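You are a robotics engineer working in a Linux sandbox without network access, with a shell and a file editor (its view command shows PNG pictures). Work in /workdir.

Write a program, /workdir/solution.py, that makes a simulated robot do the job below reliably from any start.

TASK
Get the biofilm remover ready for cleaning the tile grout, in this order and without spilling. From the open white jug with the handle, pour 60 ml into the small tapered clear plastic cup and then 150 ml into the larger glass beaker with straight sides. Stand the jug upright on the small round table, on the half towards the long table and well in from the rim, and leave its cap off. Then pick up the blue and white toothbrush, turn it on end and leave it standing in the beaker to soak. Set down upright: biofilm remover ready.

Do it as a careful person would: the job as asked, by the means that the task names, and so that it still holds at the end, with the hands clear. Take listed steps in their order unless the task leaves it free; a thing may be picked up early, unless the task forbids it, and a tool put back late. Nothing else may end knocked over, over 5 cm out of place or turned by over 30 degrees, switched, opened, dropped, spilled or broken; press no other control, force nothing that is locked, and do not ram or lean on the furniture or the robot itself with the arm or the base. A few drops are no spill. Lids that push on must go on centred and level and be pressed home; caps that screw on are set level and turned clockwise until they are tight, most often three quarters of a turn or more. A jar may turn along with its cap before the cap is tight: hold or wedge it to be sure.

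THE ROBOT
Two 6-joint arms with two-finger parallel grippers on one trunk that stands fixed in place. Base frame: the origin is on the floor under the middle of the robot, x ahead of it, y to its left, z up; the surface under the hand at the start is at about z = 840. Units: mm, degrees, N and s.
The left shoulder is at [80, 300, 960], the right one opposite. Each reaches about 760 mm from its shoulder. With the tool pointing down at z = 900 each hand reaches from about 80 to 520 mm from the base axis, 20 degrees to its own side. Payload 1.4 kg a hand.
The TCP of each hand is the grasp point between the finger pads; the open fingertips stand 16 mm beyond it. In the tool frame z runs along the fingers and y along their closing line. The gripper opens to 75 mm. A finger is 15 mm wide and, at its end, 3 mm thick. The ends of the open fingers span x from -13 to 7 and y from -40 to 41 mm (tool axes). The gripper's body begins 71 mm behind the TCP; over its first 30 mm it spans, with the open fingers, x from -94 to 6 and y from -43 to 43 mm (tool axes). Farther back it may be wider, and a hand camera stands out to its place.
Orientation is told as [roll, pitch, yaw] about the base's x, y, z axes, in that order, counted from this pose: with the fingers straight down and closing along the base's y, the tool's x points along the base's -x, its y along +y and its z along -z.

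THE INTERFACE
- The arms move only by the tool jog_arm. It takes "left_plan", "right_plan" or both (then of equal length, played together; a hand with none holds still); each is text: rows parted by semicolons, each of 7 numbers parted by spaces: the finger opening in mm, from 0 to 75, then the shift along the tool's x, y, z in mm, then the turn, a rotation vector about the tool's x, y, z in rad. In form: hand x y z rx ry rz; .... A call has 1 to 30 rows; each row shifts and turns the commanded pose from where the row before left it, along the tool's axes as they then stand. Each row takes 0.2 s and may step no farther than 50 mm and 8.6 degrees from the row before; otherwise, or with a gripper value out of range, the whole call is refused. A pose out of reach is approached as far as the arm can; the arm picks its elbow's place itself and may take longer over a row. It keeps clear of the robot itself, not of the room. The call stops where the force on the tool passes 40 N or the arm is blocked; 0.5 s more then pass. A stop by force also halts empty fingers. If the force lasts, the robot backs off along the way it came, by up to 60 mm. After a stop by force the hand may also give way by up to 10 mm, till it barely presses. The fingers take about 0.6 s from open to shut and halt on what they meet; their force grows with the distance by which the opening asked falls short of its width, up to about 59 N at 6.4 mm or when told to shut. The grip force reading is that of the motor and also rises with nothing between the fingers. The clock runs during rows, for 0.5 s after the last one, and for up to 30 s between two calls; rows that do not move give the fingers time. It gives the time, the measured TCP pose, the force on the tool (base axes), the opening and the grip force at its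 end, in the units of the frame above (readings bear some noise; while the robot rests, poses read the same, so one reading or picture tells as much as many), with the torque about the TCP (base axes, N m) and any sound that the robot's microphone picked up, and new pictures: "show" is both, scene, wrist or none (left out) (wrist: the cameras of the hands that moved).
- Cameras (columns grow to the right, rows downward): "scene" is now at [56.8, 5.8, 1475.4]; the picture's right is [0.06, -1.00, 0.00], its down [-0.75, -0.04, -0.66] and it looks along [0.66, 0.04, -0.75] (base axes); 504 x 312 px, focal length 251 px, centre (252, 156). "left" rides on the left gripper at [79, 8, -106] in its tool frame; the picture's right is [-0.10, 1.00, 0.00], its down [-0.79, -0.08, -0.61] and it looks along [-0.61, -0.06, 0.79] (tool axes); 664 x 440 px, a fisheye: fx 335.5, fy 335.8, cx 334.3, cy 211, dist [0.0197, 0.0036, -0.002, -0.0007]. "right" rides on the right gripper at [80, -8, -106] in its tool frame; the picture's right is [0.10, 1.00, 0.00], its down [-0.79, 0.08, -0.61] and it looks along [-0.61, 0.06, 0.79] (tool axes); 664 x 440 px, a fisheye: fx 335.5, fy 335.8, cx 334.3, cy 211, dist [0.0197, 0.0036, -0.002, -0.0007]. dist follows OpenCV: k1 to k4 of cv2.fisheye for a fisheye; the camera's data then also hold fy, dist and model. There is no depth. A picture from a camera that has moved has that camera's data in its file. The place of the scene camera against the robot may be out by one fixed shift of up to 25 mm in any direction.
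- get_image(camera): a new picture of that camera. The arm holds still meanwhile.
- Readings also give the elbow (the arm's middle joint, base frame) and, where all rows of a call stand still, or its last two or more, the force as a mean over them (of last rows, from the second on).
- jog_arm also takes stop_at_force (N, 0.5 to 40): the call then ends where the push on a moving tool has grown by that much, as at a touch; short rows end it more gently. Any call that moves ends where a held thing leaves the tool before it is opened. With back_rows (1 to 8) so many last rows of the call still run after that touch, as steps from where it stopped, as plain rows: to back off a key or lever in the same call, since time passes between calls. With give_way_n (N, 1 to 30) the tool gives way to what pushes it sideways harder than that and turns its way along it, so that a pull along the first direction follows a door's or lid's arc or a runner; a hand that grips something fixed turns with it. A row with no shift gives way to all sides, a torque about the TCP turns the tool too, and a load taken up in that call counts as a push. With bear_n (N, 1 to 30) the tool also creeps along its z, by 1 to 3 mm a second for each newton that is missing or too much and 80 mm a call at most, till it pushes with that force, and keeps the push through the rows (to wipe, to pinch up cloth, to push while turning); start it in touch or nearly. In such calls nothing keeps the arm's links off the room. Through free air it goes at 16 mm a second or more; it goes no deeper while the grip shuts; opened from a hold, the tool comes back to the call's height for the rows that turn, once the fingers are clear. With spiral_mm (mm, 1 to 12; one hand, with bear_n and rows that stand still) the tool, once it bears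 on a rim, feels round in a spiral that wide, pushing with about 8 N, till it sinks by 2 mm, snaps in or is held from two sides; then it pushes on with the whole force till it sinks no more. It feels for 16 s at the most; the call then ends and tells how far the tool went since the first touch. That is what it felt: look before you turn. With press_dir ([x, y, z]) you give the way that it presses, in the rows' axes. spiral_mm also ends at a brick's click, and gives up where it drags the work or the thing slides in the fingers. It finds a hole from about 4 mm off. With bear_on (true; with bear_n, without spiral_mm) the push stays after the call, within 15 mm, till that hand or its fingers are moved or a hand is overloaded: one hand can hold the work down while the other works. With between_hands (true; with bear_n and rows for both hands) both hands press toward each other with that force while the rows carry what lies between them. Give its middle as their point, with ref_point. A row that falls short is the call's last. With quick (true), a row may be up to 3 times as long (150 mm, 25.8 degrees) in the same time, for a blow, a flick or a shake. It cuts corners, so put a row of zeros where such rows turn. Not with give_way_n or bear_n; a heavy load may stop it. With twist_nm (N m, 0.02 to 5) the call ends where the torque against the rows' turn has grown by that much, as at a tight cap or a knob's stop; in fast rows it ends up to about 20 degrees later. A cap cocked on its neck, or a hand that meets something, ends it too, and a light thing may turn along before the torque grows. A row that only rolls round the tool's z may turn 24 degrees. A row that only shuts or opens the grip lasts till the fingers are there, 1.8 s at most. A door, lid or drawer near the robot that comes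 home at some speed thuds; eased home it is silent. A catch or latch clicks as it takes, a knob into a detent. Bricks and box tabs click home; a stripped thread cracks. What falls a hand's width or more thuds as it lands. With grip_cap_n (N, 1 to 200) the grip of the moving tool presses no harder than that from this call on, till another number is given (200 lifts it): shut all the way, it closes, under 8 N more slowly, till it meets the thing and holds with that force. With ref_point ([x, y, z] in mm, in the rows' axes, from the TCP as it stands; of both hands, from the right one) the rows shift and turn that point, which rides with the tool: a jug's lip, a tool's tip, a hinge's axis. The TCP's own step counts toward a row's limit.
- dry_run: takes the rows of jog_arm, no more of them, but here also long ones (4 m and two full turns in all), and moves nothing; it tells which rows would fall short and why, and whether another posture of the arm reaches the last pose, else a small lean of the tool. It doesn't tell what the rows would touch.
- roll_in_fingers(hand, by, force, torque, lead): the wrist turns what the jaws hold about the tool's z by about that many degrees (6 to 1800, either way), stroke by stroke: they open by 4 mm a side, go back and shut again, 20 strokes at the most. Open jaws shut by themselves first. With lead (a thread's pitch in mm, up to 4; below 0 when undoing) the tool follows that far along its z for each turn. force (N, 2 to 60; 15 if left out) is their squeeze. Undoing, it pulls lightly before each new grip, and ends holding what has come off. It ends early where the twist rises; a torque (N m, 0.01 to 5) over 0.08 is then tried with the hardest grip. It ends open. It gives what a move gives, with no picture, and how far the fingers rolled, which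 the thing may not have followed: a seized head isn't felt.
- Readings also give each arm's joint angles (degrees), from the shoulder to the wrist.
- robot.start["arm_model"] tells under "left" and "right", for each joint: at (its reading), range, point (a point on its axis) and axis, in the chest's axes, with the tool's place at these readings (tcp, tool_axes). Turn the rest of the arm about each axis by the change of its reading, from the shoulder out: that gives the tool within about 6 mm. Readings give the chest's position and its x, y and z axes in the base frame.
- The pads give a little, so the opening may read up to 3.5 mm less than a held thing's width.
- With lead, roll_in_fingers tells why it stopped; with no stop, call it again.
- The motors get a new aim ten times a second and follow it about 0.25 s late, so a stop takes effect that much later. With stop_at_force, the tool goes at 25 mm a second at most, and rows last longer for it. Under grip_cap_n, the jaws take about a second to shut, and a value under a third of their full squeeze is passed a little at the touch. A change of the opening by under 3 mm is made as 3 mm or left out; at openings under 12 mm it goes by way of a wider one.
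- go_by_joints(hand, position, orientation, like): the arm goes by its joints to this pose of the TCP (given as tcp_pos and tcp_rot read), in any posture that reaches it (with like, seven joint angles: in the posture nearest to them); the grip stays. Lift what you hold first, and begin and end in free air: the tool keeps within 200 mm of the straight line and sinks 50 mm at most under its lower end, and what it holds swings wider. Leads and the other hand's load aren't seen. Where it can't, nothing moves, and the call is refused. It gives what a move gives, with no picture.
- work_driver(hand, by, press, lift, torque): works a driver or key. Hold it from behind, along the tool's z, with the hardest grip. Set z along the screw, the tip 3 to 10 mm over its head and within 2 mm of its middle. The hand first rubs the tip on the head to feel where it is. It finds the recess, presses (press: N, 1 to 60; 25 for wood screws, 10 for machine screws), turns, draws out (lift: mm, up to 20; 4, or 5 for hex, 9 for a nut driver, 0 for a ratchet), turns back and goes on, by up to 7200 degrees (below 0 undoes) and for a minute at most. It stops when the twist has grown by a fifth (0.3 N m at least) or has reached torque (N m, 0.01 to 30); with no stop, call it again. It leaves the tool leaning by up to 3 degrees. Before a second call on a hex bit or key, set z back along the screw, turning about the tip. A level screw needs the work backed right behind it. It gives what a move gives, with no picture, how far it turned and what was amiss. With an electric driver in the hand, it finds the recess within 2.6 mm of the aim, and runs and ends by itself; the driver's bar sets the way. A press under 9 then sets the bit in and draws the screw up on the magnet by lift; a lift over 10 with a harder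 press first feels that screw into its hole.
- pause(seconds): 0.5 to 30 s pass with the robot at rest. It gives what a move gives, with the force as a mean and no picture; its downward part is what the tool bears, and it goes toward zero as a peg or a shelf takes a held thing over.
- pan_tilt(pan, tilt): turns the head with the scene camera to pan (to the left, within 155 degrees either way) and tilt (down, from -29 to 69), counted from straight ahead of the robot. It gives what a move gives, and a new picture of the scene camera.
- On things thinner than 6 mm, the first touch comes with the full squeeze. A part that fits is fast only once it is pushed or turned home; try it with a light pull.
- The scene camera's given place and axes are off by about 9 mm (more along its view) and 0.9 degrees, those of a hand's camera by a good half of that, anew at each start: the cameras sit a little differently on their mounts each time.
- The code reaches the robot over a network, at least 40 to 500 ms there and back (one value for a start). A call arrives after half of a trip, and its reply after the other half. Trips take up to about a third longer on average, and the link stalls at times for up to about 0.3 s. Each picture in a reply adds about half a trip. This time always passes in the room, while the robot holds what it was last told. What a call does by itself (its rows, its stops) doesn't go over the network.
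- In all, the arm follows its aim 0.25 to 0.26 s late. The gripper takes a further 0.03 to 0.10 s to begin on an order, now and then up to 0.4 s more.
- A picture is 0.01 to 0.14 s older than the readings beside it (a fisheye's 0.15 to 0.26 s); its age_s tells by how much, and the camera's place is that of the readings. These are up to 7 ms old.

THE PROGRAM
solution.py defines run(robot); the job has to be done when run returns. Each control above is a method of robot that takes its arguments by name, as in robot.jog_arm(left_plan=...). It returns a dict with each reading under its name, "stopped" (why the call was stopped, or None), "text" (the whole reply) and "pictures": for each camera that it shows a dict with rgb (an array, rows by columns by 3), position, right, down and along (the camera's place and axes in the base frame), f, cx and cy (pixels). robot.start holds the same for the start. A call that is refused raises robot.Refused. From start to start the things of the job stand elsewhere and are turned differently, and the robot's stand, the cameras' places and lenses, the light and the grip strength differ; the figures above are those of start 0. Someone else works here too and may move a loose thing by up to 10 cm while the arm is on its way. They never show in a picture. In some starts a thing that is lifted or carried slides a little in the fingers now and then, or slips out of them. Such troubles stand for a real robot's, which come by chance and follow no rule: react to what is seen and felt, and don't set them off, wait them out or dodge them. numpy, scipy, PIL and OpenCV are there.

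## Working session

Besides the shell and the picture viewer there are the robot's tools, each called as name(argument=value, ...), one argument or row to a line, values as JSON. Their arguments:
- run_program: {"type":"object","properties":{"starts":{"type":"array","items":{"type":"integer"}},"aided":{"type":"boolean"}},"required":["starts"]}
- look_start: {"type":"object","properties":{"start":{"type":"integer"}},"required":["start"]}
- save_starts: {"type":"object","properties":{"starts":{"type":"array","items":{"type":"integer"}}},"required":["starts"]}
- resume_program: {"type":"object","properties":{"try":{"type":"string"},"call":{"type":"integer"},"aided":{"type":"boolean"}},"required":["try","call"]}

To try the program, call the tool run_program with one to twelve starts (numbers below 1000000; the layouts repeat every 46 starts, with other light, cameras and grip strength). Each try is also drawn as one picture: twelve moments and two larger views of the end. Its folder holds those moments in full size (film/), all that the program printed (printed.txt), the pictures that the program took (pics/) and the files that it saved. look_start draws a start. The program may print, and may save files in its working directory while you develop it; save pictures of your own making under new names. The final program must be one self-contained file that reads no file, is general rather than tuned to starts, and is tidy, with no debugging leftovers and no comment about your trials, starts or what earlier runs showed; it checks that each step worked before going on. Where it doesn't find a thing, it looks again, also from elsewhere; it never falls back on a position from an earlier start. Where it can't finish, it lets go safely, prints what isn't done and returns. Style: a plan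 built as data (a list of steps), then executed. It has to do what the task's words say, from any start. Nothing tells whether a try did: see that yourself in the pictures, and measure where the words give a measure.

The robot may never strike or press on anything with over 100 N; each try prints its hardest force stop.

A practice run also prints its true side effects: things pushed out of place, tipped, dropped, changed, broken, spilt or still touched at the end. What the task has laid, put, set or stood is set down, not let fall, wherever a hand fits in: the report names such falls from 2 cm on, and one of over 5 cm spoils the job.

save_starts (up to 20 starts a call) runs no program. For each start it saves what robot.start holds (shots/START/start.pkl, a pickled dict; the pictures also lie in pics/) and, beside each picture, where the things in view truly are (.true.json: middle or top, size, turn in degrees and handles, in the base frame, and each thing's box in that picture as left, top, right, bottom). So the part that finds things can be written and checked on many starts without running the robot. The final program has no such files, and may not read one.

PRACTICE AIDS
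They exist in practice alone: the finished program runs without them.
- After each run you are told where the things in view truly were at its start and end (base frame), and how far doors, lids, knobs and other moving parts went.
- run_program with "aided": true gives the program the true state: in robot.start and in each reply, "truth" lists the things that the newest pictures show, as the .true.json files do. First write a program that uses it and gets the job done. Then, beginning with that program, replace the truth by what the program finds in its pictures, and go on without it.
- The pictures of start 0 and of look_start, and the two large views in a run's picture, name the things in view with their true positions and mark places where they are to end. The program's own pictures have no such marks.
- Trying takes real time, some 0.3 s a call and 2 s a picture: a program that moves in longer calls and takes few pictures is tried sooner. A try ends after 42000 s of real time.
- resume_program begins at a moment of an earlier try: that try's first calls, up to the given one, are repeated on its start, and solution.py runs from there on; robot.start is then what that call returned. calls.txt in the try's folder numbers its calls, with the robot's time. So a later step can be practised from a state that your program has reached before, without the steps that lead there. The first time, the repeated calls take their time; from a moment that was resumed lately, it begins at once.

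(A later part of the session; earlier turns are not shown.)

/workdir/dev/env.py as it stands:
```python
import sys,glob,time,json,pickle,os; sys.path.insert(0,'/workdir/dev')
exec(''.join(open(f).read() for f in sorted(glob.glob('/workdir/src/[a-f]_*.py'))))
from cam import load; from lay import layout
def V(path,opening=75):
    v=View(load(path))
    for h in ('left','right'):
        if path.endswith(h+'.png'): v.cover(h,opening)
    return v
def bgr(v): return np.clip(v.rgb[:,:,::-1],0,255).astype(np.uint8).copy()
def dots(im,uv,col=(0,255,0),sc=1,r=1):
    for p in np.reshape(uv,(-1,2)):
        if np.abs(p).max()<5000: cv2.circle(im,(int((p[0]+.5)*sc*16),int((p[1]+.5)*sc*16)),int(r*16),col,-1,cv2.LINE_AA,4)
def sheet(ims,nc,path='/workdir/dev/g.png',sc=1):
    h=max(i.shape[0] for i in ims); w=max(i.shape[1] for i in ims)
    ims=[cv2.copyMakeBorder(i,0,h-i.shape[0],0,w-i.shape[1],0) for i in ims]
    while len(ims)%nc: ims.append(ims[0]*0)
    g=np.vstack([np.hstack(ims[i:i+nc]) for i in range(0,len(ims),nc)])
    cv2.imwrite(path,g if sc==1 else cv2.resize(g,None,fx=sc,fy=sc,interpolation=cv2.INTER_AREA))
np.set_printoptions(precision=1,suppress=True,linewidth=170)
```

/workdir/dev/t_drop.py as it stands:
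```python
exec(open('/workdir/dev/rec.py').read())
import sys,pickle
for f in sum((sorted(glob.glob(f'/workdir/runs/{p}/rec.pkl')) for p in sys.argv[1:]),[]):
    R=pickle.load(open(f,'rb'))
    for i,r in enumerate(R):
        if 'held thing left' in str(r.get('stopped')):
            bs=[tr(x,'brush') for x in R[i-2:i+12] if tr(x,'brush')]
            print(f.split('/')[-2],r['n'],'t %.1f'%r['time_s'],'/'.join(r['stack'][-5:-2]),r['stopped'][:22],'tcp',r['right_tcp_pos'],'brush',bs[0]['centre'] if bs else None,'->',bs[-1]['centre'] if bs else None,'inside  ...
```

```bash
cd /workdir; cat src/e_plan.py
```

```text
# ---------------------------------------------------------------- planning: free moves and looks

PARK = {'left': (np.array([300.0, 380.0, 1030.0]), aim(15, 80)),
        'right': (np.array([250.0, -520.0, 1030.0]), aim(-48, 80))}


def joint_line(hand, start, goal):
    """Poses, each a short step from the last, on the way along which all joints turn evenly."""
    first, last = joints(hand, start)[0], joints(hand, goal)[0]
    coarse = [chain(hand, q)[0] for q in np.linspace(first, last, 9)]
    steps = max(max(gap(a, b) / [36, 6.5]) for a, b in zip(coarse, coarse[1:]))
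    return [chain(hand, q)[0] for q in np.linspace(first, last, int(8 * steps) + 2)[1:]]


def clearance_of(cloud, posts, tree):
    """Least distance of points from the table, the posts and the other arm's points."""
    return min(room(cloud, posts), cloud[:, 2].min() - TABLE, tree.query(cloud, distance_upper_bound=60)[0].min() - 15)


def plan_travel(arm, goal, posts, other):
    """Poses, in the motors' terms like the goal, of a way that keeps an arm off the table, the posts and the other arm."""
    hand, start, tree = arm.hand, arm.read, cKDTree(other)

    def clearance(pose):
        return clearance_of(arm_cloud(hand, arm.as_true(pose)), posts, tree)

    def drawn_in(pose, back, up):
        return shifted(pose, up * UP + back * towards(bearing(ARM_BASE[hand] - pose[0])))

    def leg(a, b):
        key = id(a), id(b)
        if key not in legs:
            way = joint_line(hand, a, b)
            legs[key] = way, min(map(clearance, way))
        return legs[key]

    detours = ((0, 60), (50, 50), (110, 30), (50, 140), (150, 110), (220, 60))
    firsts, lasts = ([[]] + [[pose] for pose in (drawn_in(end, *detour) for detour in detours) if ease(hand, pose) > 3]
                     for end in (start, goal))
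    halfway = (joints(hand, start)[0] + joints(hand, goal)[0]) / 2 + [0, -10, -10, 0, 0, 0]
    scattered = [chain(hand, q)[0] for q in halfway + np.random.default_rng(0).normal(0, 20, (24, 6))]
    middles = [[], [PARK[hand]]] + [[pose] for pose in scattered if ease(hand, pose) > 3 and clearance(pose) > 40]
    routes = sorted(([start] + first + middle + last + [goal] for first in firsts for middle in middles for last in lasts),
                    key=lambda stops: sum(50 + np.linalg.norm(b[0] - a[0]) for a, b in zip(stops, stops[1:])))
    wanted, best, legs = min(25.0, clearance(start) - 2, clearance(goal) - 2), (0.0, None), {}
    for stops in routes:
        ways, rooms = zip(*(leg(a, b) for a, b in zip(stops, stops[1:])))
        if min(rooms) >= wanted:
            return sum(ways, [])
        best = max(best, (min(rooms), sum(ways, [])), key=lambda one: one[0])
    if best[1] is None:
        raise Trouble('the %s arm has no clear way' % hand)
    return best[1]


def camera_at(hand, spot, azimuth, dip):
    """Tool pose that puts the hand's camera on a spot."""
    rot = aim(azimuth, dip)
    return spot - rot @ CAMERA_ON_TOOL[hand], rot


def plan_look(arm, target, azimuth, distance, slope, posts):
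    """A pose whose camera sees a point from as near as may be to an azimuth, a distance and a slope."""
    options = [(abs(aside) + farther / 3 + 1.5 * abs(steeper) + 0.6 * abs(askew), aside, farther, steeper, askew)
               for aside in range(-60, 61, 10) for farther in range(0, 301, 25)
               for steeper in (-16, -8, 0, 8) for askew in (-20, 0, 20)]
    for _, aside, farther, steeper, askew in sorted(options):
        sight = aim(azimuth + aside, slope + steeper)[:, 2]
        pose = camera_at(arm.hand, target - (distance + farther) * sight, azimuth + aside + askew, slope + steeper + 27)
        if ease(arm.hand, arm.as_read(pose)) > 12:
            cloud = arm_cloud(arm.hand, pose)
            if min(room(cloud, posts), cloud[:, 2].min() - TABLE) > 40:
                return pose
    raise Trouble('the %s hand has no place to look from' % arm.hand)


# ---------------------------------------------------------------- planning: taking the jug

def body_grip(depth, dip):
    """The tool in the jug's frame, across the body from behind, so far ahead of the jug's back."""
    return np.array([depth - 63.5, 0.0, 122.0 - 0.9 * dip]), aim(0, dip)


BODY_GRIPS = [body_grip(depth, dip) for depth in (46, 37) for dip in (13, 0)]


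def neck_grip(azimuth, dip):
    return NECK - 7 * UP - 3 * towards(azimuth), aim(azimuth, dip)


def approach(jug, grip):
    """The tool well behind the jug and a little high, just behind it, and in the grip."""
    pose, outside = compose(jug, grip), grip[0][0] + 63.5 + 16
    return [shifted(pose, high * UP - back * jug[1][:, 0]) for back, high in ((outside + 42, 28), (outside + 14, 3), (0, 0))]


def can_take(jug, grip, posts, spare=12.0):
    """Whether the right hand can go in and out behind the jug, and lift it."""
    poses = approach(jug, grip)
    return (min(ease('right', pose) for pose in poses + [shifted(poses[-1], 70 * UP)]) > spare
            and min(room(place(pose, HAND_CLOUD), posts) for pose in poses) > spare - 2)


def plan_twist(jug, body, posts, table):
    """One stroke that turns the standing jug by its neck towards where a body grip can take it.

    It is given as a grip and the jug's poses; None if the neck is out of reach.
    """
    heading, best = heading_of(jug), (np.inf, None)
    slides = [np.zeros(3)] + [far * towards(way) for far in (12, 24) for way in range(0, 360, 45)]

    def handy(pose):
        return (ease('right', pose) > 14 and ease('right', backed(pose, 50)) > 6
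                and room(place(pose, HAND_CLOUD), posts) > 20)

    grips = [(max(0.0, 50 - abs(abs(azimuth) - 90)) * weight + 5 * (dip < 30), neck_grip(azimuth, dip))
             for dip, weight in ((38, 0.3), (28, 0.7)) for azimuth in range(-170, 181, 10)]
    grips = [(awkward, grip) for awkward, grip in grips if handy(compose(jug, grip))]
    for sense in (-1, 1):
        good = [can_take((jug[0], rz(heading + sense * angle)), body, posts) for angle in range(0, 360, 4)]
        need = 4 * max(range(4, 90), key=lambda k: sum(good[k - 3:k + 4]) - k / 90)
        for slide in slides:
            way = [(jug[0] + slide * min(1.0, angle / min(need, 50)), rz(heading + sense * angle))
                   for angle in np.linspace(0, need, need // 7 + 2)]
            feet = np.vstack([place(pose, JUG_FOOT) for pose in way[1:]])
            cost = (8 * max(0.0, 16 - min(room(feet, posts), inside(table, feet).min())) + np.linalg.norm(slide)
                    + 0.3 * need + 30 * (not can_take(way[-1], body, posts)))
            for awkward, grip in grips:
                if cost + awkward < best[0]:
                    count = next((k for k, pose in enumerate(way) if not handy(compose(pose, grip))), len(way))
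                    left = need * (len(way) - count) / (len(way) - 1)
                    if count > 2:
                        best = min(best, (cost + awkward + left + 15 * (left > 15), (grip, way[:count])), key=lambda one: one[0])
    return best[1]


def plan_stand(grip, posts, table, brush):
    """Poses for the jug on the small table's half towards the long table, the best first.

    They keep away from the rim and from other things, and leave the hand room to take the toothbrush.
    """
    spots = place(table, block((-36, 170), (-150, 150), (0, 0), 12)[::2])
    others = [post for post in posts if post[3] > 30]
    grips = [g for g in UPENDING_GRIPS + MOVING_GRIPS if first_grip(brush, [g], others, 10) is not None][:6:5]
    hands = [place(compose(brush, g), hand_cloud(BRUSH_OPENING)) for g in grips]
    found = []
    for spot in spots[inside(table, spots) > 95]:
        ahead = place(invert(table), spot)[0]
        for heading in radial(spot) + np.arange(-70, 81, 10):
            jug = (spot, rz(heading))
            foot = place(jug, JUG_FOOT)
            free, rim = room(foot, posts), inside(table, foot).min()
            if free > 10 and rim > 45:
                handy = max([room(hand, posts_of('jug', jug)) for hand in hands], default=30.0)
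                found.append((0.15 * max(0, 32 - free) ** 2 + max(0, 15 - ahead) + max(0, -ahead) + max(0, 22 - handy)
                              + 10 * max(0, 12 - handy) + 0.3 * max(0, 95 - rim) + 0.1 * abs(heading - radial(spot)), jug))
    return (jug for _, jug in sorted(found, key=lambda one: one[0]) if can_take(jug, grip, posts))


# ---------------------------------------------------------------- planning: the pours

LIP_GAP, LIP_AHEAD = 26.0, 2.0


class Stance:
    """The jug by the place of its lip, its heading, the side that it tips to (from the spout) and its tilt."""

    def __init__(self, lip, heading, side, tilt):
        self.lip, self.heading, self.side, self.tilt = np.array(lip, float), heading, side, tilt

    def but(self, **changes):
        return Stance(**{**vars(self), **changes})

    def toward(self, other, share):
        return Stance(**{k: v + share * (getattr(other, k) - v) for k, v in vars(self).items()})

    def pose(self):
        rot = rz(self.heading + self.side) @ ry(self.tilt) @ rz(-self.side)
        return self.lip - rot @ lip_on_jug(self.side), rot

    def raised(self, by):
        return self.but(lip=self.lip + by * UP)


def lip_on_jug(side):
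    return NECK + NECK_RADIUS * towards(side)


def upright(jug, side):
    """The stance of an upright jug."""
    return Stance(place(jug, lip_on_jug(side)), heading_of(jug), side, 0.0)


def beside(stance):
    """The upright jug where a tilted one has its body."""
    return upright((on_table(place(stance.pose(), [0, 0, 70])), rz(stance.heading)), stance.side)


class Site:
    """What the held jug has to keep clear of: the low things, which it is lifted over, and the pail."""

    def __init__(self, places, grip):
        self.grip, self.cloud = grip, np.vstack([JUG_CLOUD, place(grip, HAND_CLOUD)])
        self.pail = places['pail'][0]
        self.low = [post for name in places if name not in ('pail', 'jug') for post in posts_of(name, places[name])]

    def spare(self, stance):
        return ease('right', compose(stance.pose(), self.grip))

    def free(self, stance):
        return THINGS['pail'].room(place(stance.pose(), self.cloud) - self.pail)

    def cleared(self, stance, margin):
        """A stance raised to clear the low things by a margin, which grows with the distance from the lip."""
        points = place(stance.pose(), self.cloud)
        margins = margin + 0.055 * np.linalg.norm(points - stance.lip, axis=1)
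        return stance.raised(max(0.0, lift(points, self.low, margins, margins)))

    def carry(self, start, goal):
        """Stances from one to another, lifted so that the whole way between them is clear; None if there is none."""
        legs = int(max(np.linalg.norm((goal.lip - start.lip)[:2]) / 90, abs(goal.heading - start.heading) / 25,
                       abs(goal.tilt - start.tilt) / 22)) + 1
        wanted = max(0.0, min(12.0, self.free(start) - 3, self.free(goal) - 3))
        reach = min(0.0, self.spare(start) - 15, self.spare(goal) - 15)
        for detour in (0, 30, 60, 90, 120):
            fine = []
            for share in np.linspace(0, 1, 4 * legs + 1):
                stance = start.toward(goal, share)
                stance = stance.but(lip=stance.lip - detour * math.sin(math.pi * share) * towards(radial(stance.lip)))
                fine.append(stance.raised(TABLE - place(stance.pose(), self.cloud)[:, 2].min()))
            lifts = [max(38.0, lift(place(stance.pose(), self.cloud), self.low, 22.0, 28.0)) for stance in fine]
            way = [fine[k].raised(max(lifts[max(0, k - 4):k + 5])) for k in range(0, len(fine), 4)]
            between = [way[k // 4].toward(way[min(legs, k // 4 + 1)], k % 4 / 4) for k in range(1, len(fine))]
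            if min(map(self.free, between)) > wanted and min(map(self.spare, way)) > max(reach, -25.0):
                return way
        return None


class Pour:
    """A way of pouring: the lip stays over the middle of a vessel, as low as the jug and the hand allow."""

    def __init__(self, site, name, spot, heading, side):
        self.site, self.name, self.spot, self.heading, self.side = site, name, spot, heading, side
        self.onset = float(np.interp(side, [20, 40, 60, 80, 100], [55.5, 59.2, 65.3, 72.9, 79.7]))
        self.ml_a_degree = float(np.interp(side, [20, 60, 90], [36, 30, 28]))
        self.onset += (name == 'beaker') * 60 / self.ml_a_degree
        self.lip = on_table(spot, THINGS[name].height + LIP_GAP) + LIP_AHEAD * towards(heading + side)
        self.lip = max((self.at(self.onset + more).lip for more in (2, 8)), key=lambda lip: lip[2])

    def at(self, tilt):
        margin = np.interp(self.onset - tilt, [0, 30], [7, 15])
        return self.site.cleared(Stance(self.lip, self.heading, self.side, tilt), margin)

    def poised(self):
        """Half tilted and a little high, where the holding hand's camera sees the vessel too."""
        stance = self.at(44.0)
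        return stance.raised(max(0.0, self.lip[2] + 25 - stance.lip[2]))

    def stances(self):
        return [self.poised()] + [self.at(self.onset + more) for more in (-9, 2, 8)]


def plan_pours(site, name, vessel, short=0.0):
    """Cost and way of the pours that clear everything, the lowest and roomiest first.

    Where the arm cannot bring the lip over the vessel's middle, the pours fall a little short of it.
    """
    ahead, found = radial(vessel), []
    others = [post for post in site.low if np.hypot(*(post[:2] - vessel[:2])) > 20]
    for side in range(30, 101, 5):
        for heading in ahead + np.arange(-51, 45, 3):
            rough = Stance(on_table(vessel, 115), heading, side, 48 + 0.3 * side)
            if site.spare(rough) > -8 and site.free(rough) > -15:
                pour = Pour(site, name, vessel, heading, side)
                stances = pour.stances()[1:]
                spare, free = min(map(site.spare, stances)), min(map(site.free, stances))
                if spare > 0 and free > 3:
                    slack = min(room(place(stance.pose(), site.cloud), others) for stance in stances)
                    found.append((pour.lip[2] - TABLE + 0.3 * abs(90 - side) + 0.1 * abs(heading - ahead) + 8 * short
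                                  + (max(0, 20 - free) ** 2 + max(0, 16 - spare) ** 2) / 8 + max(0, 28 - slack) ** 2 / 16, pour))
    if not found and short < 12:
        return plan_pours(site, name, vessel - 4 * towards(ahead - 30), short + 4)
    return sorted(found, key=lambda one: one[0])


def plan_watch(arm, vessel, busy, posts, side, nearest):
    """A pose for the left hand from which it sees into a vessel (x, y, radius, height) against the bare table.

    The hand and its line of sight keep clear of the busy points; it lies near a side (an azimuth) if one is given.
    """
    tree, foot = cKDTree(busy), on_table(vessel)
    others = [post for post in posts if np.hypot(post[0] - vessel[0], post[1] - vessel[1]) > 1]
    options = []
    for azimuth in range(80, 205, 5):
        astray = 0.0 if side is None else max(0.0, abs(azimuth - side) - 12)
        marks = foot + block((-0.8 * vessel[2],) * 2, (-15, 15), (0.2 * vessel[3], 0.55 * vessel[3]))[::2] @ rz(azimuth).T
        for height in (110, 135, 160, 185, 210):
            for distance in range(nearest, 480, 12):
                eye = foot + distance * towards(azimuth) + height * UP
                dip = math.degrees(math.atan2(height, distance - vessel[2])) + 7
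                poses = [camera_at('left', eye, azimuth + 180 + askew, dip) for askew in (0, -7, 7)]
                pose = next((pose for pose in poses if ease('left', arm.as_read(pose)) > 12), None)
                if pose is not None:
                    rays = eye + (marks - eye)[:, None] * np.linspace(0.1, 1.5, 30)[:, None]
                    hits = within(rays, others)
                    hidden = tree.query(rays[:, :16].reshape(-1, 3), distance_upper_bound=16)[0].min() < 15
                    options.append((math.hypot(distance, height) + 4 * max(0, 42 - dip) + 300 * hidden + 8 * astray
                                    + 130 * hits[:, :19].any(1).mean() + 150 * hits[:, 19:].any(1).mean(), pose))
    for _, pose in sorted(options, key=lambda one: one[0]):
        cloud = arm_cloud('left', pose)
        if room(cloud, posts) > 25 and tree.query(cloud, distance_upper_bound=45)[0].min() > 40:
            return pose
    raise Trouble('the left hand has no place to watch from')


# ---------------------------------------------------------------- planning: the toothbrush

def brush_grip(along, azimuth, dip, lean=0.0):
    """The tool in the toothbrush's frame, on the blue grip, with the fingertips just on the table."""
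    rot = rx(lean) @ aim(azimuth, dip)
    tips = np.array([[7.0, 0.0, 16.0], [-13.0, 0.0, 16.0]]) @ rot.T
    return np.array([along, 0.0, 0.0]) - tips[np.argmin(tips[:, 2])], rot


# With the first grips the hand can stand the brush head down; with the others it can only move it on the table.
UPENDING_GRIPS = [brush_grip(-42, 180, dip, lean) for lean in (0, 7, -7, 13, -13) for dip in (98, 91)]
MOVING_GRIPS = [brush_grip(along, azimuth, dip) for alongs in ((-28, -10), (-55,)) for dip in (62, 55, 48, 41, 34)
                for along in alongs for azimuth in (180, 0)]
BRUSH_HOVER = 38.0


def elbow_room(pose, posts):
    """The right arm's distance from the tall things."""
    return room(arm_cloud('right', pose), [post for post in posts if post[3] > 150])


def first_grip(brush, grips, posts, spare):
    """The first of the grips with which the right hand can come down on the toothbrush and lift it, with most room."""
    able = []
    for grip in grips:
        pose = compose(brush, grip)
        if (ease('right', pose) > spare and ease('right', shifted(pose, 45 * UP)) > spare / 2
                and room(place(pose, hand_cloud(BRUSH_OPENING)), posts) > 8):
            able.append((min(25.0, elbow_room(pose, posts)), grip))
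    return max(able, key=lambda one: one[0])[1] if able else None


def plan_relay(now, grip, posts, table):
    """A place to lay the held toothbrush from which it can be taken with an upending grip, with little turning."""
    spots = place(table, block((-340, 200), (-240, 240), (0, 0), 16)[::2])
    spots = spots[(inside(table, spots) > 40) & (np.linalg.norm((spots - ARM_BASE['right'])[:, :2], axis=1) < 580)]
    found = []
    for spot in spots:
        for heading in range(0, 360, 15):
            brush = (spot, rz(heading))
            cloud = place(brush, BRUSH_CLOUD)
            free = min(room(cloud, posts), inside(table, cloud).min())
            if free > 22 and first_grip(brush, [grip], posts, 16) is not None:
                for rank, second in enumerate(UPENDING_GRIPS[::2]):
                    if first_grip(brush, [second], posts, 16) is not None:
                        poses = [compose(brush, g) for g in (grip, second)]
                        spare = min(ease('right', pose) for pose in poses)
                        wide = min(elbow_room(pose, posts) for pose in poses)
                        found.append((5 * rank + max(0, 40 - spare) + 0.5 * max(0, 50 - free) + 0.5 * max(0, 60 - wide)
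                                      + 0.3 * max(0, 80 - inside(table, spot)) + 0.4 * abs(wrap(heading - heading_of(now))), brush))
                        break
    if not found:
        raise Trouble('there is no place to lay the toothbrush for a new grip')
    return min(found, key=lambda one: one[0])[1]


def plan_brush_way(start, goal, grip, posts, other, table):
    """Poses of a clear way for the hand with the toothbrush, which stays low and well within the table's rim."""
    tree, brush, line = cKDTree(other), place(invert(grip), BRUSH_CLOUD), [start] + joint_line('right', start, goal)

    def way(bends, count):
        """The straight way bent by half a wave and a whole one, with the hand turning early or late."""
        for share in np.linspace(0, 1, count):
            half, whole = math.sin(math.pi * share), math.sin(2 * math.pi * share)
            along = np.clip(share + half * bends[6], 0, 0.9999) * (len(line) - 1)
            rot = turn(half * bends[7:]) @ blend(line[int(along)], line[int(along) + 1], along % 1)[1]
            yield start[0] + share * (goal[0] - start[0]) + half * bends[:3] + whole * bends[3:6], rot

    def clearance(pose):
        cloud = np.vstack([arm_cloud('right', pose), place(pose, brush)])
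        return min(clearance_of(cloud, posts, tree), 3 * ease('right', pose))

    def merit(bends):
        poses = list(way(bends, 17))
        middles = np.array([place(pose, brush.mean(0)) for pose in poses])
        high, margin = middles[:, 2] - TABLE, inside(table, middles)
        risk = np.maximum(0, 110 - margin) ** 2 / 50 + np.maximum(0, 45 + high / 4 - margin) ** 2 + high / 2
        return (-sum(max(0.0, 30 - clearance(pose)) ** 2 for pose in poses[1:-1]) - risk.mean()
                - np.linalg.norm(np.diff(middles, axis=0), axis=1).sum() / 10 - np.abs(bends[7:]).sum() / 3)

    spread = [50, 50, 40, 25, 25, 20, 0.15, 10, 10, 10]
    for high in (40, 140, 260):
        bends = refine(lambda sets: np.array(list(map(merit, sets))), np.r_[0, 0, high, np.zeros(7)], spread, 11, 88)[0]
        poses = list(way(bends, 25))
        if min(map(clearance, poses)) > min(14.0, clearance(start) - 3, clearance(goal) - 3):
            return poses[1:]
    raise Trouble('the toothbrush has no clear way')


def head_down(tip, azimuth, lean):
    """The toothbrush's pose with the tip of its head at a point, its handle leaning along an azimuth."""
    rot = rz(azimuth) @ ry(90 + lean) @ rx(180)
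    return tip - rot @ BRUSH_TIP, rot


def dipped(beaker, azimuth, high, lean=0.0):
    """The toothbrush's pose with its head so high over a beaker's foot; where it leans, its head is drawn back."""
    return head_down(beaker + high * UP + (4 - 1.4 * lean) * towards(azimuth), azimuth, lean)


def plan_dip(beaker, grip, posts):
    """The azimuth from which the hand has most room to lower the toothbrush into the beaker."""
    found = []
    for azimuth in radial(beaker) + np.arange(-50, 51, 5):
        poses = [compose(dipped(beaker, azimuth, high, lean), grip) for high, lean in ((120, 0), (50, 0), (0, 0), (0, 8))]
        poses.append(shifted(poses[-1], 20 * UP - 95 * towards(azimuth)))
        spare = min(ease('right', pose) for pose in poses)
        free = min(room(place(pose, hand_cloud(BRUSH_OPENING)), posts) for pose in poses)
        found.append((min(spare, 25) + min(free, 35) - 100 * (spare < -8 or free < 4), azimuth))
    value, azimuth = max(found)
    if value < -20:
        raise Trouble('the hand cannot reach over the beaker')
    return azimuth
```

```bash
cd /workdir; cat dev/lg.sh; dev/lg.sh runs/031_start80 0 140 170 | cut -c1-170 | head -230
```

```text
#!/bin/bash
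# lg.sh RUN FROM TO : compact log between call numbers
awk -v a=$2 -v b=$3 '{ if ($1 ~ /^[0-9]+$/) n=$1; if (n>=a && n<=b) print }' /workdir/runs/$1/log.txt | sed -E 's/ cpu [0-9.]+//; s/ @[0-9]+$//; s/^ +//; s/jog_arm //; s/\/follow\/play//; s/\/play//; s/get_image \{.camera.: .([a-z]+).\}/IMG \1/; s/ F \[[^]]*\]//; s/\[ +/[/g; s/  +/ /g; s/level_by_planks/planks/' | grep -v "^load err" | cut -c1-${4:-150}awk: fatal: cannot open file `/workdir/runs/runs/031_start80/log.txt' for reading: No such file or directory
```

View /workdir/runs/031_start80/film.png

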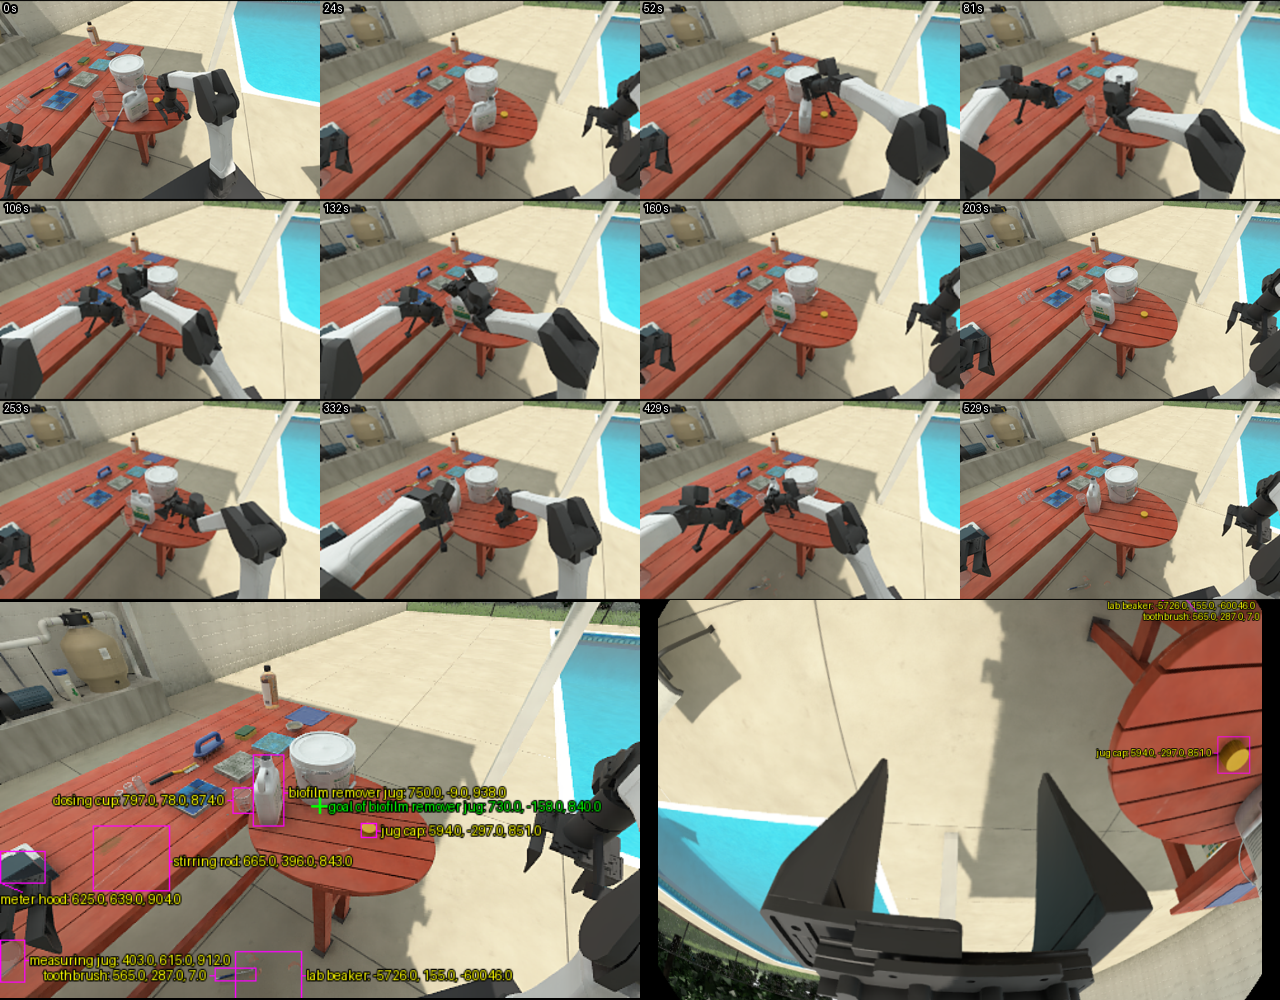

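```bash
cd /workdir; dev/lg.sh 031_start80 78 182 175
```

```text
78 IMG right carry/g/see_load/picture
. locate jug 0.75 moved [2.3 -1.4 2.7] turn [0.5 0.7 0.1]
. see_load True grip [-25. -2.3 132.5] pivot [-0.5 0.1 -0.3]
79 t=112.0 go_by_joints right <genexpr>/turn_joints/jump [656.6, -61.6, 1115.9] w 59.8 
80 t=113.0 go_by_joints right <genexpr>/turn_joints/jump [630.5, -70.6, 1118.7] w 59.8 
81 IMG right carry/g/see_load/picture
. locate jug 0.79 moved [-2.4 0.6 -2.3] turn [-0.6 0.1 -0. ]
. see_load True grip [-22.6 -3.1 134.7] pivot [0.1 0. -0.3]
82 t=114.4 go_by_joints right <genexpr>/turn_joints/jump [624.2, -76.4, 1070.3] w 59.8 
83 t=115.5 go_by_joints right <genexpr>/turn_joints/jump [603.4, -84.4, 1036.3] w 59.8 
84 IMG right carry/g/see_load/picture
. locate jug 0.77 moved [-0.1 0. -1.5] turn [0. 0.3 0.4]
. see_load True grip [-22.6 -3.1 136.3] pivot [-0. -0.2 -0.7]
85 t=116.9 go_by_joints right <genexpr>/turn_joints/jump [600.9, -71.6, 1047.4] w 59.8 
86 IMG right carry/g/see_load/picture
. locate jug 0.76 moved [-0.2 0.1 0.3] turn [0.4 -0.5 -0. ]
. see_load True grip [-22.4 -3.2 135.9] pivot [-0.2 0.4 -0.5]
87 t=118.2 go_by_joints right <genexpr>/turn_joints/jump [593.6, -55.9, 1044.8] w 59.8 
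88 IMG right carry/g/see_load/picture
. locate jug 0.81 moved [-0.2 -0.2 -0.1] turn [0.3 -0.4 -0. ]
. see_load True grip [-22.1 -3.2 136.1] pivot [-0.3 0.8 -0.3]
89 t=119.7 go_by_joints right <genexpr>/turn_joints/jump [585.4, -39.8, 1016.4] w 59.8 
90 IMG right attempt/pour/aim_lip/picture
91 IMG left attempt/pour/aim_lip/picture
. locate jug 0.79 moved [-0.5 1.7 1.8] turn [-0.1 0.3 0.2]
. see_load True grip [-22.2 -3.2 133.5] pivot [-0.3 0.7 -0.6]
. is_gone False -0.016
. locate jug 0.50 moved [-1.2 -3.2 -6.7] turn [-1.2 1.5 2.7]
. locate beaker 0.65 moved [1. 6. 4.1] turn 
. fuse [-0. -4.5 -5.5] from [array([-1.2, -3.2, -6.7]), array([-1. , -6. , -4.1])]
. sight_lip ## LIP beaker true lip-vessel [9.2 -3.4 183.7] believed-true [-10.4 2.9 -0.1] tilt 44.4 true 43.2 turn err [-0.3 -2.8 3.5]
92 t=121.5 go_by_joints right <genexpr>/turn_joints/jump [584.5, -34.5, 1024.6] w 59.8 
93 IMG right attempt/pour/aim_lip/picture
94 IMG left attempt/pour/aim_lip/picture
. locate jug 0.79 moved [0.3 -0.9 -1.1] turn [-0.1 0.1 0.3]
. see_load True grip [-22.1 -3.4 134.9] pivot [-0.3 0.9 -0.9]
. is_gone False -0.018
. locate jug 0.53 moved [0.4 3.1 -2.6] turn [-1.6 0.8 1.1]
. locate beaker 0.65 moved [-1.4 0. -5.5] turn 
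. fuse [2.4 0.3 0.5] from [array([0.4, 3.1, -2.6]), array([1.4, -0. , 5.5])]
. sight_lip ## LIP beaker true lip-vessel [8.8 0.6 193.4] believed-true [-7.5 1.8 -0.6] tilt 44.8 true 43.0 turn err [-0.8 -3. 3.7]
95 t=123.3 go_by_joints right <genexpr>/turn_joints/jump [582.5, -37.3, 1013.6] w 59.8 
96 IMG right attempt/pour/aim_lip/picture
97 IMG left attempt/pour/aim_lip/picture
. locate jug 0.80 moved [-0.2 0.2 0.2] turn [0.1 -0.1 0. ]
. see_load True grip [-22. -3.3 134.7] pivot [-0.3 1. -0.8]
. is_gone False -0.018
. locate jug 0.57 moved [-1.1 -2.5 -1.5] turn [0.2 -0.4 0.7]
. locate beaker 0.67 moved [-1.7 -0.8 -6.4] turn 
. fuse [-0.2 -2.7 0.8] from [array([-1.1, -2.5, -1.5]), array([1.7, 0.8, 6.4])]
. sight_lip ## LIP beaker true lip-vessel [8.1 -2. 179.8] believed-true [-8.7 0.5 -1.9] tilt 50.1 true 47.8 turn err [-1.8 -1.9 4.5]
98 t=125.2 go_by_joints right <genexpr>/turn_joints/jump [579.9, -30.8, 1014.2] w 59.8 
99 IMG right carry/g/see_load/picture
. locate jug 0.80 moved [0. 0.1 -0. ] turn [-0.1 0.2 -0. ]
. see_load True grip [-22.1 -3.4 134.6] pivot [-0.2 0.9 -0.9]
100 t=126.4 go_by_joints right <genexpr>/turn_joints/jump [581.5, -30.5, 1036.2] w 59.8 
101 IMG right carry/g/see_load/picture
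. locate jug 0.77 moved [1. -1.8 -2.1] turn [2. 1.3 -0.2]
. see_load True grip [-22.3 -3.3 137.5] pivot [-2.6 0.3 -1. ]
102 t=127.8 go_by_joints right <genexpr>/turn_joints/jump [588.6, -47.7, 1046.3] w 59.8 
103 IMG right carry/g/see_load/picture
. locate jug 0.57 moved [1.5 -0.1 -0.9] turn [0. 0.8 -0.5]
. locate jug 0.59 moved [1.4 -0.3 -0.8] turn [0.4 0.5 -0.4]
. see_load True grip [-23.4 -3. 138.7] pivot [-3.1 -0.2 -0.8]
104 t=129.1 go_by_joints right <genexpr>/turn_joints/jump [584.5, -53.4, 1161.7] w 0.0 STOPPED stopped (right hand): the held thing left the tool; the commanded pose is now th
## DROPPED
105 t=130.7 pause right attempt/let_go/wait [584.4, -53.3, 1161.8] w 0.0 
106 t=132.5 right let_go/grip [584.5, -53.5, 1161.8] w 74.8 
107 t=134.2 right follow/steer [493.9, -86.8, 1185.1] w 74.8 
108 t=137.6 left travel/steer [309.2, 369.4, 1027.0] w 75.0 
109 t=143.0 right travel/steer [246.0, -517.5, 1051.6] w 74.8 
110 t=144.0 pan_tilt right _att2/attempt/survey [245.9, -517.6, 1051.6] w 74.8 
. find_table [678. -188.6 840. ] 46 0.94
. search pail 0.76 err [-12.9 9.6] 
. find pail True err [-12.9 9.6] 
. search jug 0.86 err [-7.6 7.5] 3
. find jug True err [-7.6 7.5] 3
. search brush 1.35 err [-15.6 5.5] -0
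. find brush True err [-15.6 5.5] -0
. search cap 0.56 err [-19.2 7.2] 
. find cap True err [-19.2 7.2] 
111 t=151.9 left travel/steer [509.0, 74.7, 1006.8] w 75.0 
112 IMG left survey/look_at/look/picture
. register 0.80 0.88 turn [0.1 -1.9 1.3] shift [-23.5 6.5 2.7]
. nudge jug 0.57 moved [-0.1 -12.7] err [-7.7 -5.2] 16
. nudge brush 1.54 moved [6.1 0.4] err [-9.5 5.9] 1
113 t=154.6 left travel/steer [475.7, -0.7, 995.7] w 75.0 
114 IMG left survey/look_at/look/picture
. register 0.85 1.19 turn [-0.3 -1.8 1.2] shift [-29.7 1.1 -0.1]
. nudge jug 0.53 moved [-6. 7.2] err [-13.7 7.1] 7
. nudge brush 1.45 moved [-3.4 1.2] err [-15.3 6.9] 1
. nudge cap 0.43 moved [5.2 -1.4] err [-14. 5.9] 
115 t=160.2 left travel/steer [330.7, 374.7, 1024.8] w 75.0 
. search beaker 0.30 err [-14.6 10.8] 
. find beaker True err [-14.6 10.8] 
. search cup 0.26 err [-11.8 14.1] 
. find cup True err [-11.8 14.1] 
## stand_jug ()
116 t=167.3 right travel/steer [529.5, -167.7, 1044.5] w 74.8 
117 IMG right see/look_at/look/picture
. register 0.97 2.15 turn [-1. 1.9 1.3] shift [-10.7 -3.8 0.5]
. nudge jug 0.55 moved [-6.7 8.6] err [-14.4 8.5] 0
. nudge brush 1.71 moved [-2.3 -1.1] err [-16.3 5.4] -3
. nudge beaker 0.41 moved [-2.3 0.7] err [-16.8 11.4] 
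. search jug 0.63 err [3.1 10.4] -3
. nudge jug 0.63 moved [0. 2.6] err [2.8 10.6] -3
. find jug True err [3.1 10.4] -3
118 t=180.7 right travel/steer [562.9, -141.0, 998.5] w 74.8 
119 t=181.4 right follow/steer [563.1, -139.0, 992.3] w 74.8 
120 IMG right grasp_jug/g/close_look/picture
. locate jug 0.73 moved [-3.9 -4.6 20. ] turn [1.1 2.7 -0. ]
. close_look True offset [3.3 4.9 -22.9]
121 t=183.0 right follow/steer [573.2, -123.3, 986.1] w 74.8 
122 t=183.8 right settle/steer [577.0, -122.7, 988.3] w 74.8 
123 IMG right grasp_jug/g/close_look/picture
. locate jug 0.73 moved [0.6 0. 1.8] turn [-0.3 0.6 0.4]
. close_look True offset [2.5 4.9 -25. ]
124 t=185.2 right settle/steer [577.3, -121.6, 985.5] w 74.8 
125 t=186.3 right settle/steer [577.5, -121.6, 986.5] w 74.8 
126 t=187.8 right follow/steer [618.5, -72.5, 995.9] w 74.8 
127 t=189.2 right grasp_jug/grip [618.7, -72.6, 995.8] w 60.7 
128 IMG right grasp_jug/g/see_load/picture
. locate jug 0.72 moved [-0.6 0.6 -11.3] turn [-3.6 1.4 -0.1]
. see_load True grip [-27.2 -1.1 133.3] pivot [1.2 -3.7 0.1]
129 t=191.1 go_by_joints right <genexpr>/turn_joints/jump [617.1, -74.3, 1133.1] w 0.0 STOPPED stopped (right hand): the held thing left the tool; the commanded pose is now th
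## DROPPED
130 t=192.6 pause right attempt/let_go/wait [617.0, -74.1, 1132.9] w 0.0 
131 t=194.2 right let_go/grip [617.1, -73.9, 1132.1] w 75.0 
132 t=195.9 right follow/steer [560.4, -150.6, 1137.8] w 75.0 
133 t=196.7 left travel/steer [317.6, 371.8, 1023.8] w 75.0 
134 t=201.8 right travel/steer [249.7, -524.5, 1049.7] w 75.0 
135 t=202.8 pan_tilt right _att2/attempt/survey [249.6, -524.6, 1049.7] w 75.0 
. find_table [679.4 -185.7 840. ] 47 0.94
. search pail 0.78 err [-11.3 12.4] 
. find pail True err [-11.3 12.4] 
. search jug 0.83 err [-5.9 9.3] 2
. find jug True err [-5.9 9.3] 2
. search brush 1.33 err [-15.5 9.6] 1
. find brush True err [-15.5 9.6] 1
. search cap 0.56 err [-17.2 10.4] 
. find cap True err [-17.2 10.4] 
136 t=211.3 left travel/steer [519.8, 78.9, 1002.2] w 75.0 
137 IMG left survey/look_at/look/picture
. register 0.82 0.91 turn [0.1 -1.9 1.7] shift [-25.1 7.5 2.6]
. nudge jug 0.58 moved [-3.7 -4.3] err [-9.7 5.1] 5
. nudge brush 1.57 moved [6.2 -2.5] err [-9.2 7.1] 1
138 t=214.7 left travel/steer [482.5, -0.4, 991.9] w 75.0 
139 IMG left survey/look_at/look/picture
. register 0.85 1.23 turn [-0.4 -1.8 1.3] shift [-25.6 1.2 -0.9]
. nudge jug 0.56 moved [-1.8 0.4] err [-10. 7.1] 8
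. nudge brush 1.41 moved [-0.3 -0.4] err [-12. 7.7] 1
. nudge cap 0.43 moved [8.1 1.9] err [-9.1 12.3] 
140 t=220.1 left travel/steer [328.9, 375.7, 1023.8] w 75.0 
. search beaker 0.36 err [-14.2 11.8] 
. find beaker True err [-14.2 11.8] 
. search cup 0.24 err [-11.2 16. ] 
. find cup True err [-11.2 16. ] 
141 t=227.0 right travel/steer [527.3, -165.1, 1044.4] w 75.0 
142 IMG right see/look_at/look/picture
. register 0.95 2.12 turn [-0.4 1.4 2.2] shift [-7.8 -8. -2.8]
. nudge jug 0.56 moved [-1.4 1. ] err [-10.7 8. ] -2
. nudge brush 1.65 moved [-1.6 -1.2] err [-13.5 6.7] -0
. nudge beaker 0.32 moved [-1.9 1.3] err [-16.2 13.1] 
. search jug 0.60 err [20.8 39.4] -3
. nudge jug 0.56 moved [-0.6 0.4] err [2.2 13.6] -2
. find jug True err [20.8 39.4] -3
143 t=239.4 right travel/steer [565.5, -105.6, 983.2] w 75.0 
144 t=240.2 right follow/steer [571.7, -102.6, 992.9] w 75.0 
145 IMG right grasp_jug/g/close_look/picture
. locate jug 0.65 moved [-20.7 -35.1 21.4] turn [0.8 2.2 0.4]
. close_look False offset [0. 0. -3.1]
146 t=245.7 right travel/steer [548.2, -118.2, 1021.0] w 75.0 
147 IMG right see/look_at/look/picture
. register 0.96 2.21 turn [-1.1 1.8 1.7] shift [3.2 2.5 -0.8]
. nudge jug 0.50 moved [-3.5 -5.8] err [17.3 33.6] -4
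. nudge brush 1.66 moved [-1.1 2.5] err [-1.1 15.2] 1
. nudge beaker 0.35 moved [-0.7 -0.1] err [-3.2 18.1] 
. search jug 0.59 err [1.4 10.3] -1
. nudge jug 0.50 moved [-3.1 -5.3] err [18.7 30.1] -4
. find jug True err [1.4 10.3] -1
148 t=253.2 right travel/steer [554.6, -136.6, 990.6] w 75.0 
149 t=254.0 right follow/steer [554.1, -134.3, 990.6] w 75.0 
150 t=254.8 right settle/steer [554.4, -134.5, 990.8] w 75.0 
151 IMG right grasp_jug/g/close_look/picture
. locate jug 0.77 moved [-3. -4.1 20. ] turn [0.9 2.7 -0.1]
. close_look True offset [2.5 4.2 -24. ]
152 t=256.5 right follow/steer [565.4, -118.0, 992.1] w 75.0 
153 t=257.3 right settle/steer [569.5, -116.3, 988.3] w 75.0 
154 IMG right grasp_jug/g/close_look/picture
. locate jug 0.71 moved [0.7 0.3 1.3] turn [-0.7 0.5 -0.4]
. close_look True offset [1.9 3.7 -25.7]
155 t=258.7 right settle/steer [570.1, -116.6, 984.8] w 75.0 
156 t=259.5 right settle/steer [570.6, -116.9, 985.5] w 75.0 
157 t=261.1 right follow/steer [610.6, -63.9, 999.7] w 75.0 
158 t=262.4 right grasp_jug/grip [612.9, -63.6, 1000.3] w 60.3 
159 IMG right grasp_jug/g/see_load/picture
. locate jug 0.70 moved [-2. -0.7 -15.1] turn [-4. 0.4 -0.1]
. see_load True grip [-25.7 -1.6 137.2] pivot [2.2 -3.4 0.1]
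160 t=263.9 go_by_joints right <genexpr>/turn_joints/jump [614.7, -65.5, 1021.0] w 60.3 
161 IMG right carry/g/see_load/picture
. locate jug 0.74 moved [0.1 0.2 -0. ] turn [-0.4 0.3 -0. ]
. see_load True grip [-25.9 -1.7 137.2] pivot [2.2 -3.9 0.2]
162 t=265.2 left travel/steer [314.9, 374.8, 1024.7] w 75.0 
163 t=267.0 go_by_joints right <genexpr>/turn_joints/jump [615.9, -67.4, 1159.3] w 59.8 
164 IMG right carry/g/see_load/picture
. locate jug 0.77 moved [-0.9 0.5 -4.5] turn [-3.5 5.9 0. ]
. see_load True grip [-26. -2.9 141.6] pivot [-0.3 -10.3 0. ]
165 t=268.4 go_by_joints right <genexpr>/turn_joints/jump [651.6, -59.3, 1137.5] w 59.8 
166 IMG right carry/g/see_load/picture
. locate jug 0.82 moved [0. -0.1 0.2] turn [-0.2 0.5 -0.1]
. see_load True grip [-25.9 -2.7 141.4] pivot [-0.3 -10.8 0.1]
167 t=269.9 go_by_joints right <genexpr>/turn_joints/jump [690.6, -44.3, 1087.5] w 59.8 
168 IMG right carry/g/see_load/picture
. locate jug 0.80 moved [-0. 0.1 0.5] turn [-0.1 -0.2 -0.1]
. see_load True grip [-25.9 -2.8 140.9] pivot [-0.2 -10.7 0.2]
169 t=271.3 go_by_joints right <genexpr>/turn_joints/jump [691.6, -46.6, 1067.7] w 59.8 
170 t=272.1 go_by_joints right <genexpr>/turn_joints/jump [689.6, -46.0, 1062.3] w 59.8 
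171 t=272.9 go_by_joints right <genexpr>/turn_joints/jump [690.0, -48.7, 1057.3] w 59.8 
172 t=273.6 go_by_joints right <genexpr>/turn_joints/jump [689.3, -46.8, 1056.6] w 59.8 
173 t=274.5 go_by_joints right <genexpr>/turn_joints/jump [690.2, -48.3, 1053.5] w 59.8 
174 t=275.3 go_by_joints right stand_jug/set_down/jump [690.0, -50.2, 1055.5] w 59.8 
175 t=277.1 right leave_jug/grip [690.1, -52.4, 1053.4] w 74.8 
176 t=279.1 right follow/steer [589.1, -45.5, 1080.8] w 74.8 
177 t=283.6 right travel/steer [553.3, -56.5, 1040.6] w 74.8 
178 IMG right see/look_at/look/picture
. register 0.99 1.33 turn [-1.3 1.2 2.4] shift [4.4 -8.1 -7. ]
. nudge beaker 0.55 moved [-2.7 -1.9] err [-0.7 6.3] 
. nudge cup 0.09 moved [-2.3 -4.5] err [-38.7 -44.9] 
. nudge jug 0.53 moved [6.8 27.1] err [-6.4 7.2] 6
. search jug 0.67 err [32.8 22.3] -3
. nudge jug 0.44 moved [3.8 25.3] err [-12.2 8.9] 8
. find jug True err [32.8 22.3] -3
## take_brush ()
179 t=287.4 right travel/steer [500.4, -73.6, 948.2] w 74.8 
180 IMG right see/look_at/look/picture
. register 0.88 1.96 turn [-1.6 1.3 2.1] shift [3.3 -2.3 -3.3]
. nudge brush 1.98 moved [7.7 -6. ] err [5.1 7.7] 2
. nudge cap 0.57 moved [-1. 0.2] err [-2.3 16.7] 
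. search brush 2.00 err [5.5 7.9] 2
. nudge brush 2.00 moved [3.2 -2.4] err [5.4 8. ] 2
. find brush True err [5.5 7.9] 2
181 t=294.0 right travel/steer [561.3, -38.9, 910.7] w 37.7 
182 t=294.8 right settle/steer [560.1, -36.4, 907.9] w 37.7 
```

```bash
cd /workdir; cat dev/rec.py; cat dev/moves.py; python3 dev/moves.py '031_start80' | head -40; python3 dev/t_drop.py '031_start80'
```

```text
exec(open('/workdir/dev/env.py').read())
TRUE=dict(jug='biofilm remover jug',beaker='lab beaker',cup='dosing cup',brush='toothbrush',cap='jug cap')
from cam import with_pics
def REC(d): return with_pics(f'/workdir/runs/{d}')
def rpy(r): return rz(r[2])@ry(r[1])@rx(r[0])@FINGERS_DOWN
def readpose(r,h): return np.array(r[h+'_tcp_pos']),rpy(r[h+'_tcp_rot'])
def tr(r,n):
    for t in r.get('truth') or []:
        if t['name']==TRUE.get(n,n): return t
def true_jug(t,R0):
    c=np.array(t['centre']); hv=np.array(t['handles'][0])-c
    def res(w):
        R=turn(w)@R0
        return np.r_[R@[-28.5,0,84]-hv,1.5*wrap(bearing(-R[:,0])-t['yaw']),1.5*(math.degrees(math.acos(min(1,R[2,2])))-t['tilt'])]
    R=turn(least_squares(res,np.zeros(3)+1e-2).x)@R0
    return c-R@[0,0,98],R
def RV(d,n,R=None):
    """view of call n with the pose that the program believed, and the record"""
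    R=R or REC(d); r=[x for x in R if x['n']==n][0]; cam=r['pic'][:-4].split('_')[-1]; v=View(load(r['pic'])); v.reported=v.pose
    if cam!='scene':
        last=[x for x in R if x['n']<=n and 'time_s' in x][-1]; v.read=readpose(last,cam); v.pivot=v.read[0]; v.cover(cam,last[cam+'_width'])
        v.mount=compose(invert(v.read),v.reported); v.tool=compose(v.read,r['error'][cam]) if 'error' in r else (v.read[0]+r['fix'][cam][0],v.read[1]@r['fix'][cam][1]); v.pivot=v.tool[0]; v.pose=compose(v.tool,v.mount); v.time=last['time_s']
    return v,r
def truths(R,n):
    T={}
    for x in R:
        if x['n']<=n:
            for t in x.get('truth') or []: T[t['name']]=t
    out={k:(on_table(T[v]['centre']),rz(T[v]['yaw']+180*(k=='jug'))) for k,v in TRUE.items() if v in T}
    if 'pail handle' in T: out['pail']=(on_table(T['pail handle']['pivot']),rz(0))
    return out
def show(im,v,thing,pose,col=(0,255,0),sc=1,r=.7):
    eye=place(invert(pose),v.pose[0]); o=thing.outline(eye)
    if len(o): dots(im,v.project(place(pose,o[:,:3])),col,sc,r)
    else: dots(im,v.project(place(pose,thing.marks(eye)[0][1])),col,sc,r)
def crop(im,uv,w=100,h=None):
    h=h or w; u,v=np.clip(uv,[w,h],[im.shape[1]-w,im.shape[0]-h]).astype(int); return im[v-h:v+h,u-w:u+w].copy()
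exec(open('/workdir/dev/rec.py').read())
import pickle,sys,glob
for f in sum((sorted(glob.glob(f'/workdir/runs/{p}/rec.pkl')) for p in sys.argv[1:]),[]):
    R=pickle.load(open(f,'rb')); last={}; out=[]
    for r in R:
        for n in TRUE:
            t=tr(r,n)
            if not t: continue
            v=np.r_[t['centre'],t['yaw']]; st=set(r['stack'])
            held=n=='jug' and (r.get('grip') is not None or st&{'twist_jug','leave_jug','grasp_jug','let_go','set_down'}) or n=='brush' and (r.get('brush_grip') is not None or st&{'lower_brush','soak_brush','let_go'} or 'grip' in st)
            if n in last and not held and (np.abs(v-last[n][0])[:3].max()>1.5 or abs(wrap(v[3]-last[n][0][3]))>3) and r['n']-last[n][1]<400:
                out.append('%d(%d) %s %s %s'%(r['n'],last[n][1],n,(v-last[n][0]).astype(int),'/'.join(x for x in r['stack'] if x not in('g','play','steer','follow','_move2'))[-38:]))
            last[n]=(v,r['n'])
    print(f.split('/')[-2].replace('_start','/'),'; '.join(out))
031/80 104(103) beaker [0 6 0 6] move/<genexpr>/turn_joints/jump; 104(103) brush [-3 -8  0  2] move/<genexpr>/turn_joints/jump; 129(128) beaker [-2  2  0  0] move/<genexpr>/turn_joints/jump; 129(128) brush [-3 -1  0 -1] move/<genexpr>/turn_joints/jump; 160(159) beaker [-5  8  1 -6] move/<genexpr>/turn_joints/jump; 161(160) beaker [ 1 -2 -1  0] take_jug/carry/see_load/picture; 169(168) cup [2 1 0 1] move/<genexpr>/turn_joints/jump; 170(169) cup [5 2 0 0] move/<genexpr>/turn_joints/jump; 171(170) cup [5 3 0 0] move/<genexpr>/turn_joints/jump; 175(174) cup [26 51  0 18] stand_jug/set_down/leave_jug/grip; 236(235) beaker [ -6341    109 -60933   -224] _att2/attempt/soak_brush/grip
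031_start80 104 t 129.1 _move2/move/<genexpr> stopped (right hand):  tcp [584.5, -53.4, 1161.7] brush [589.0, -49.0, 848.0] -> [586.0, -57.0, 848.0] inside 75 grip None w None None
031_start80 129 t 191.1 _move2/move/<genexpr> stopped (right hand):  tcp [617.1, -74.3, 1133.1] brush [586.0, -57.0, 848.0] -> [583.0, -58.0, 848.0] inside 118 grip None w None None
```

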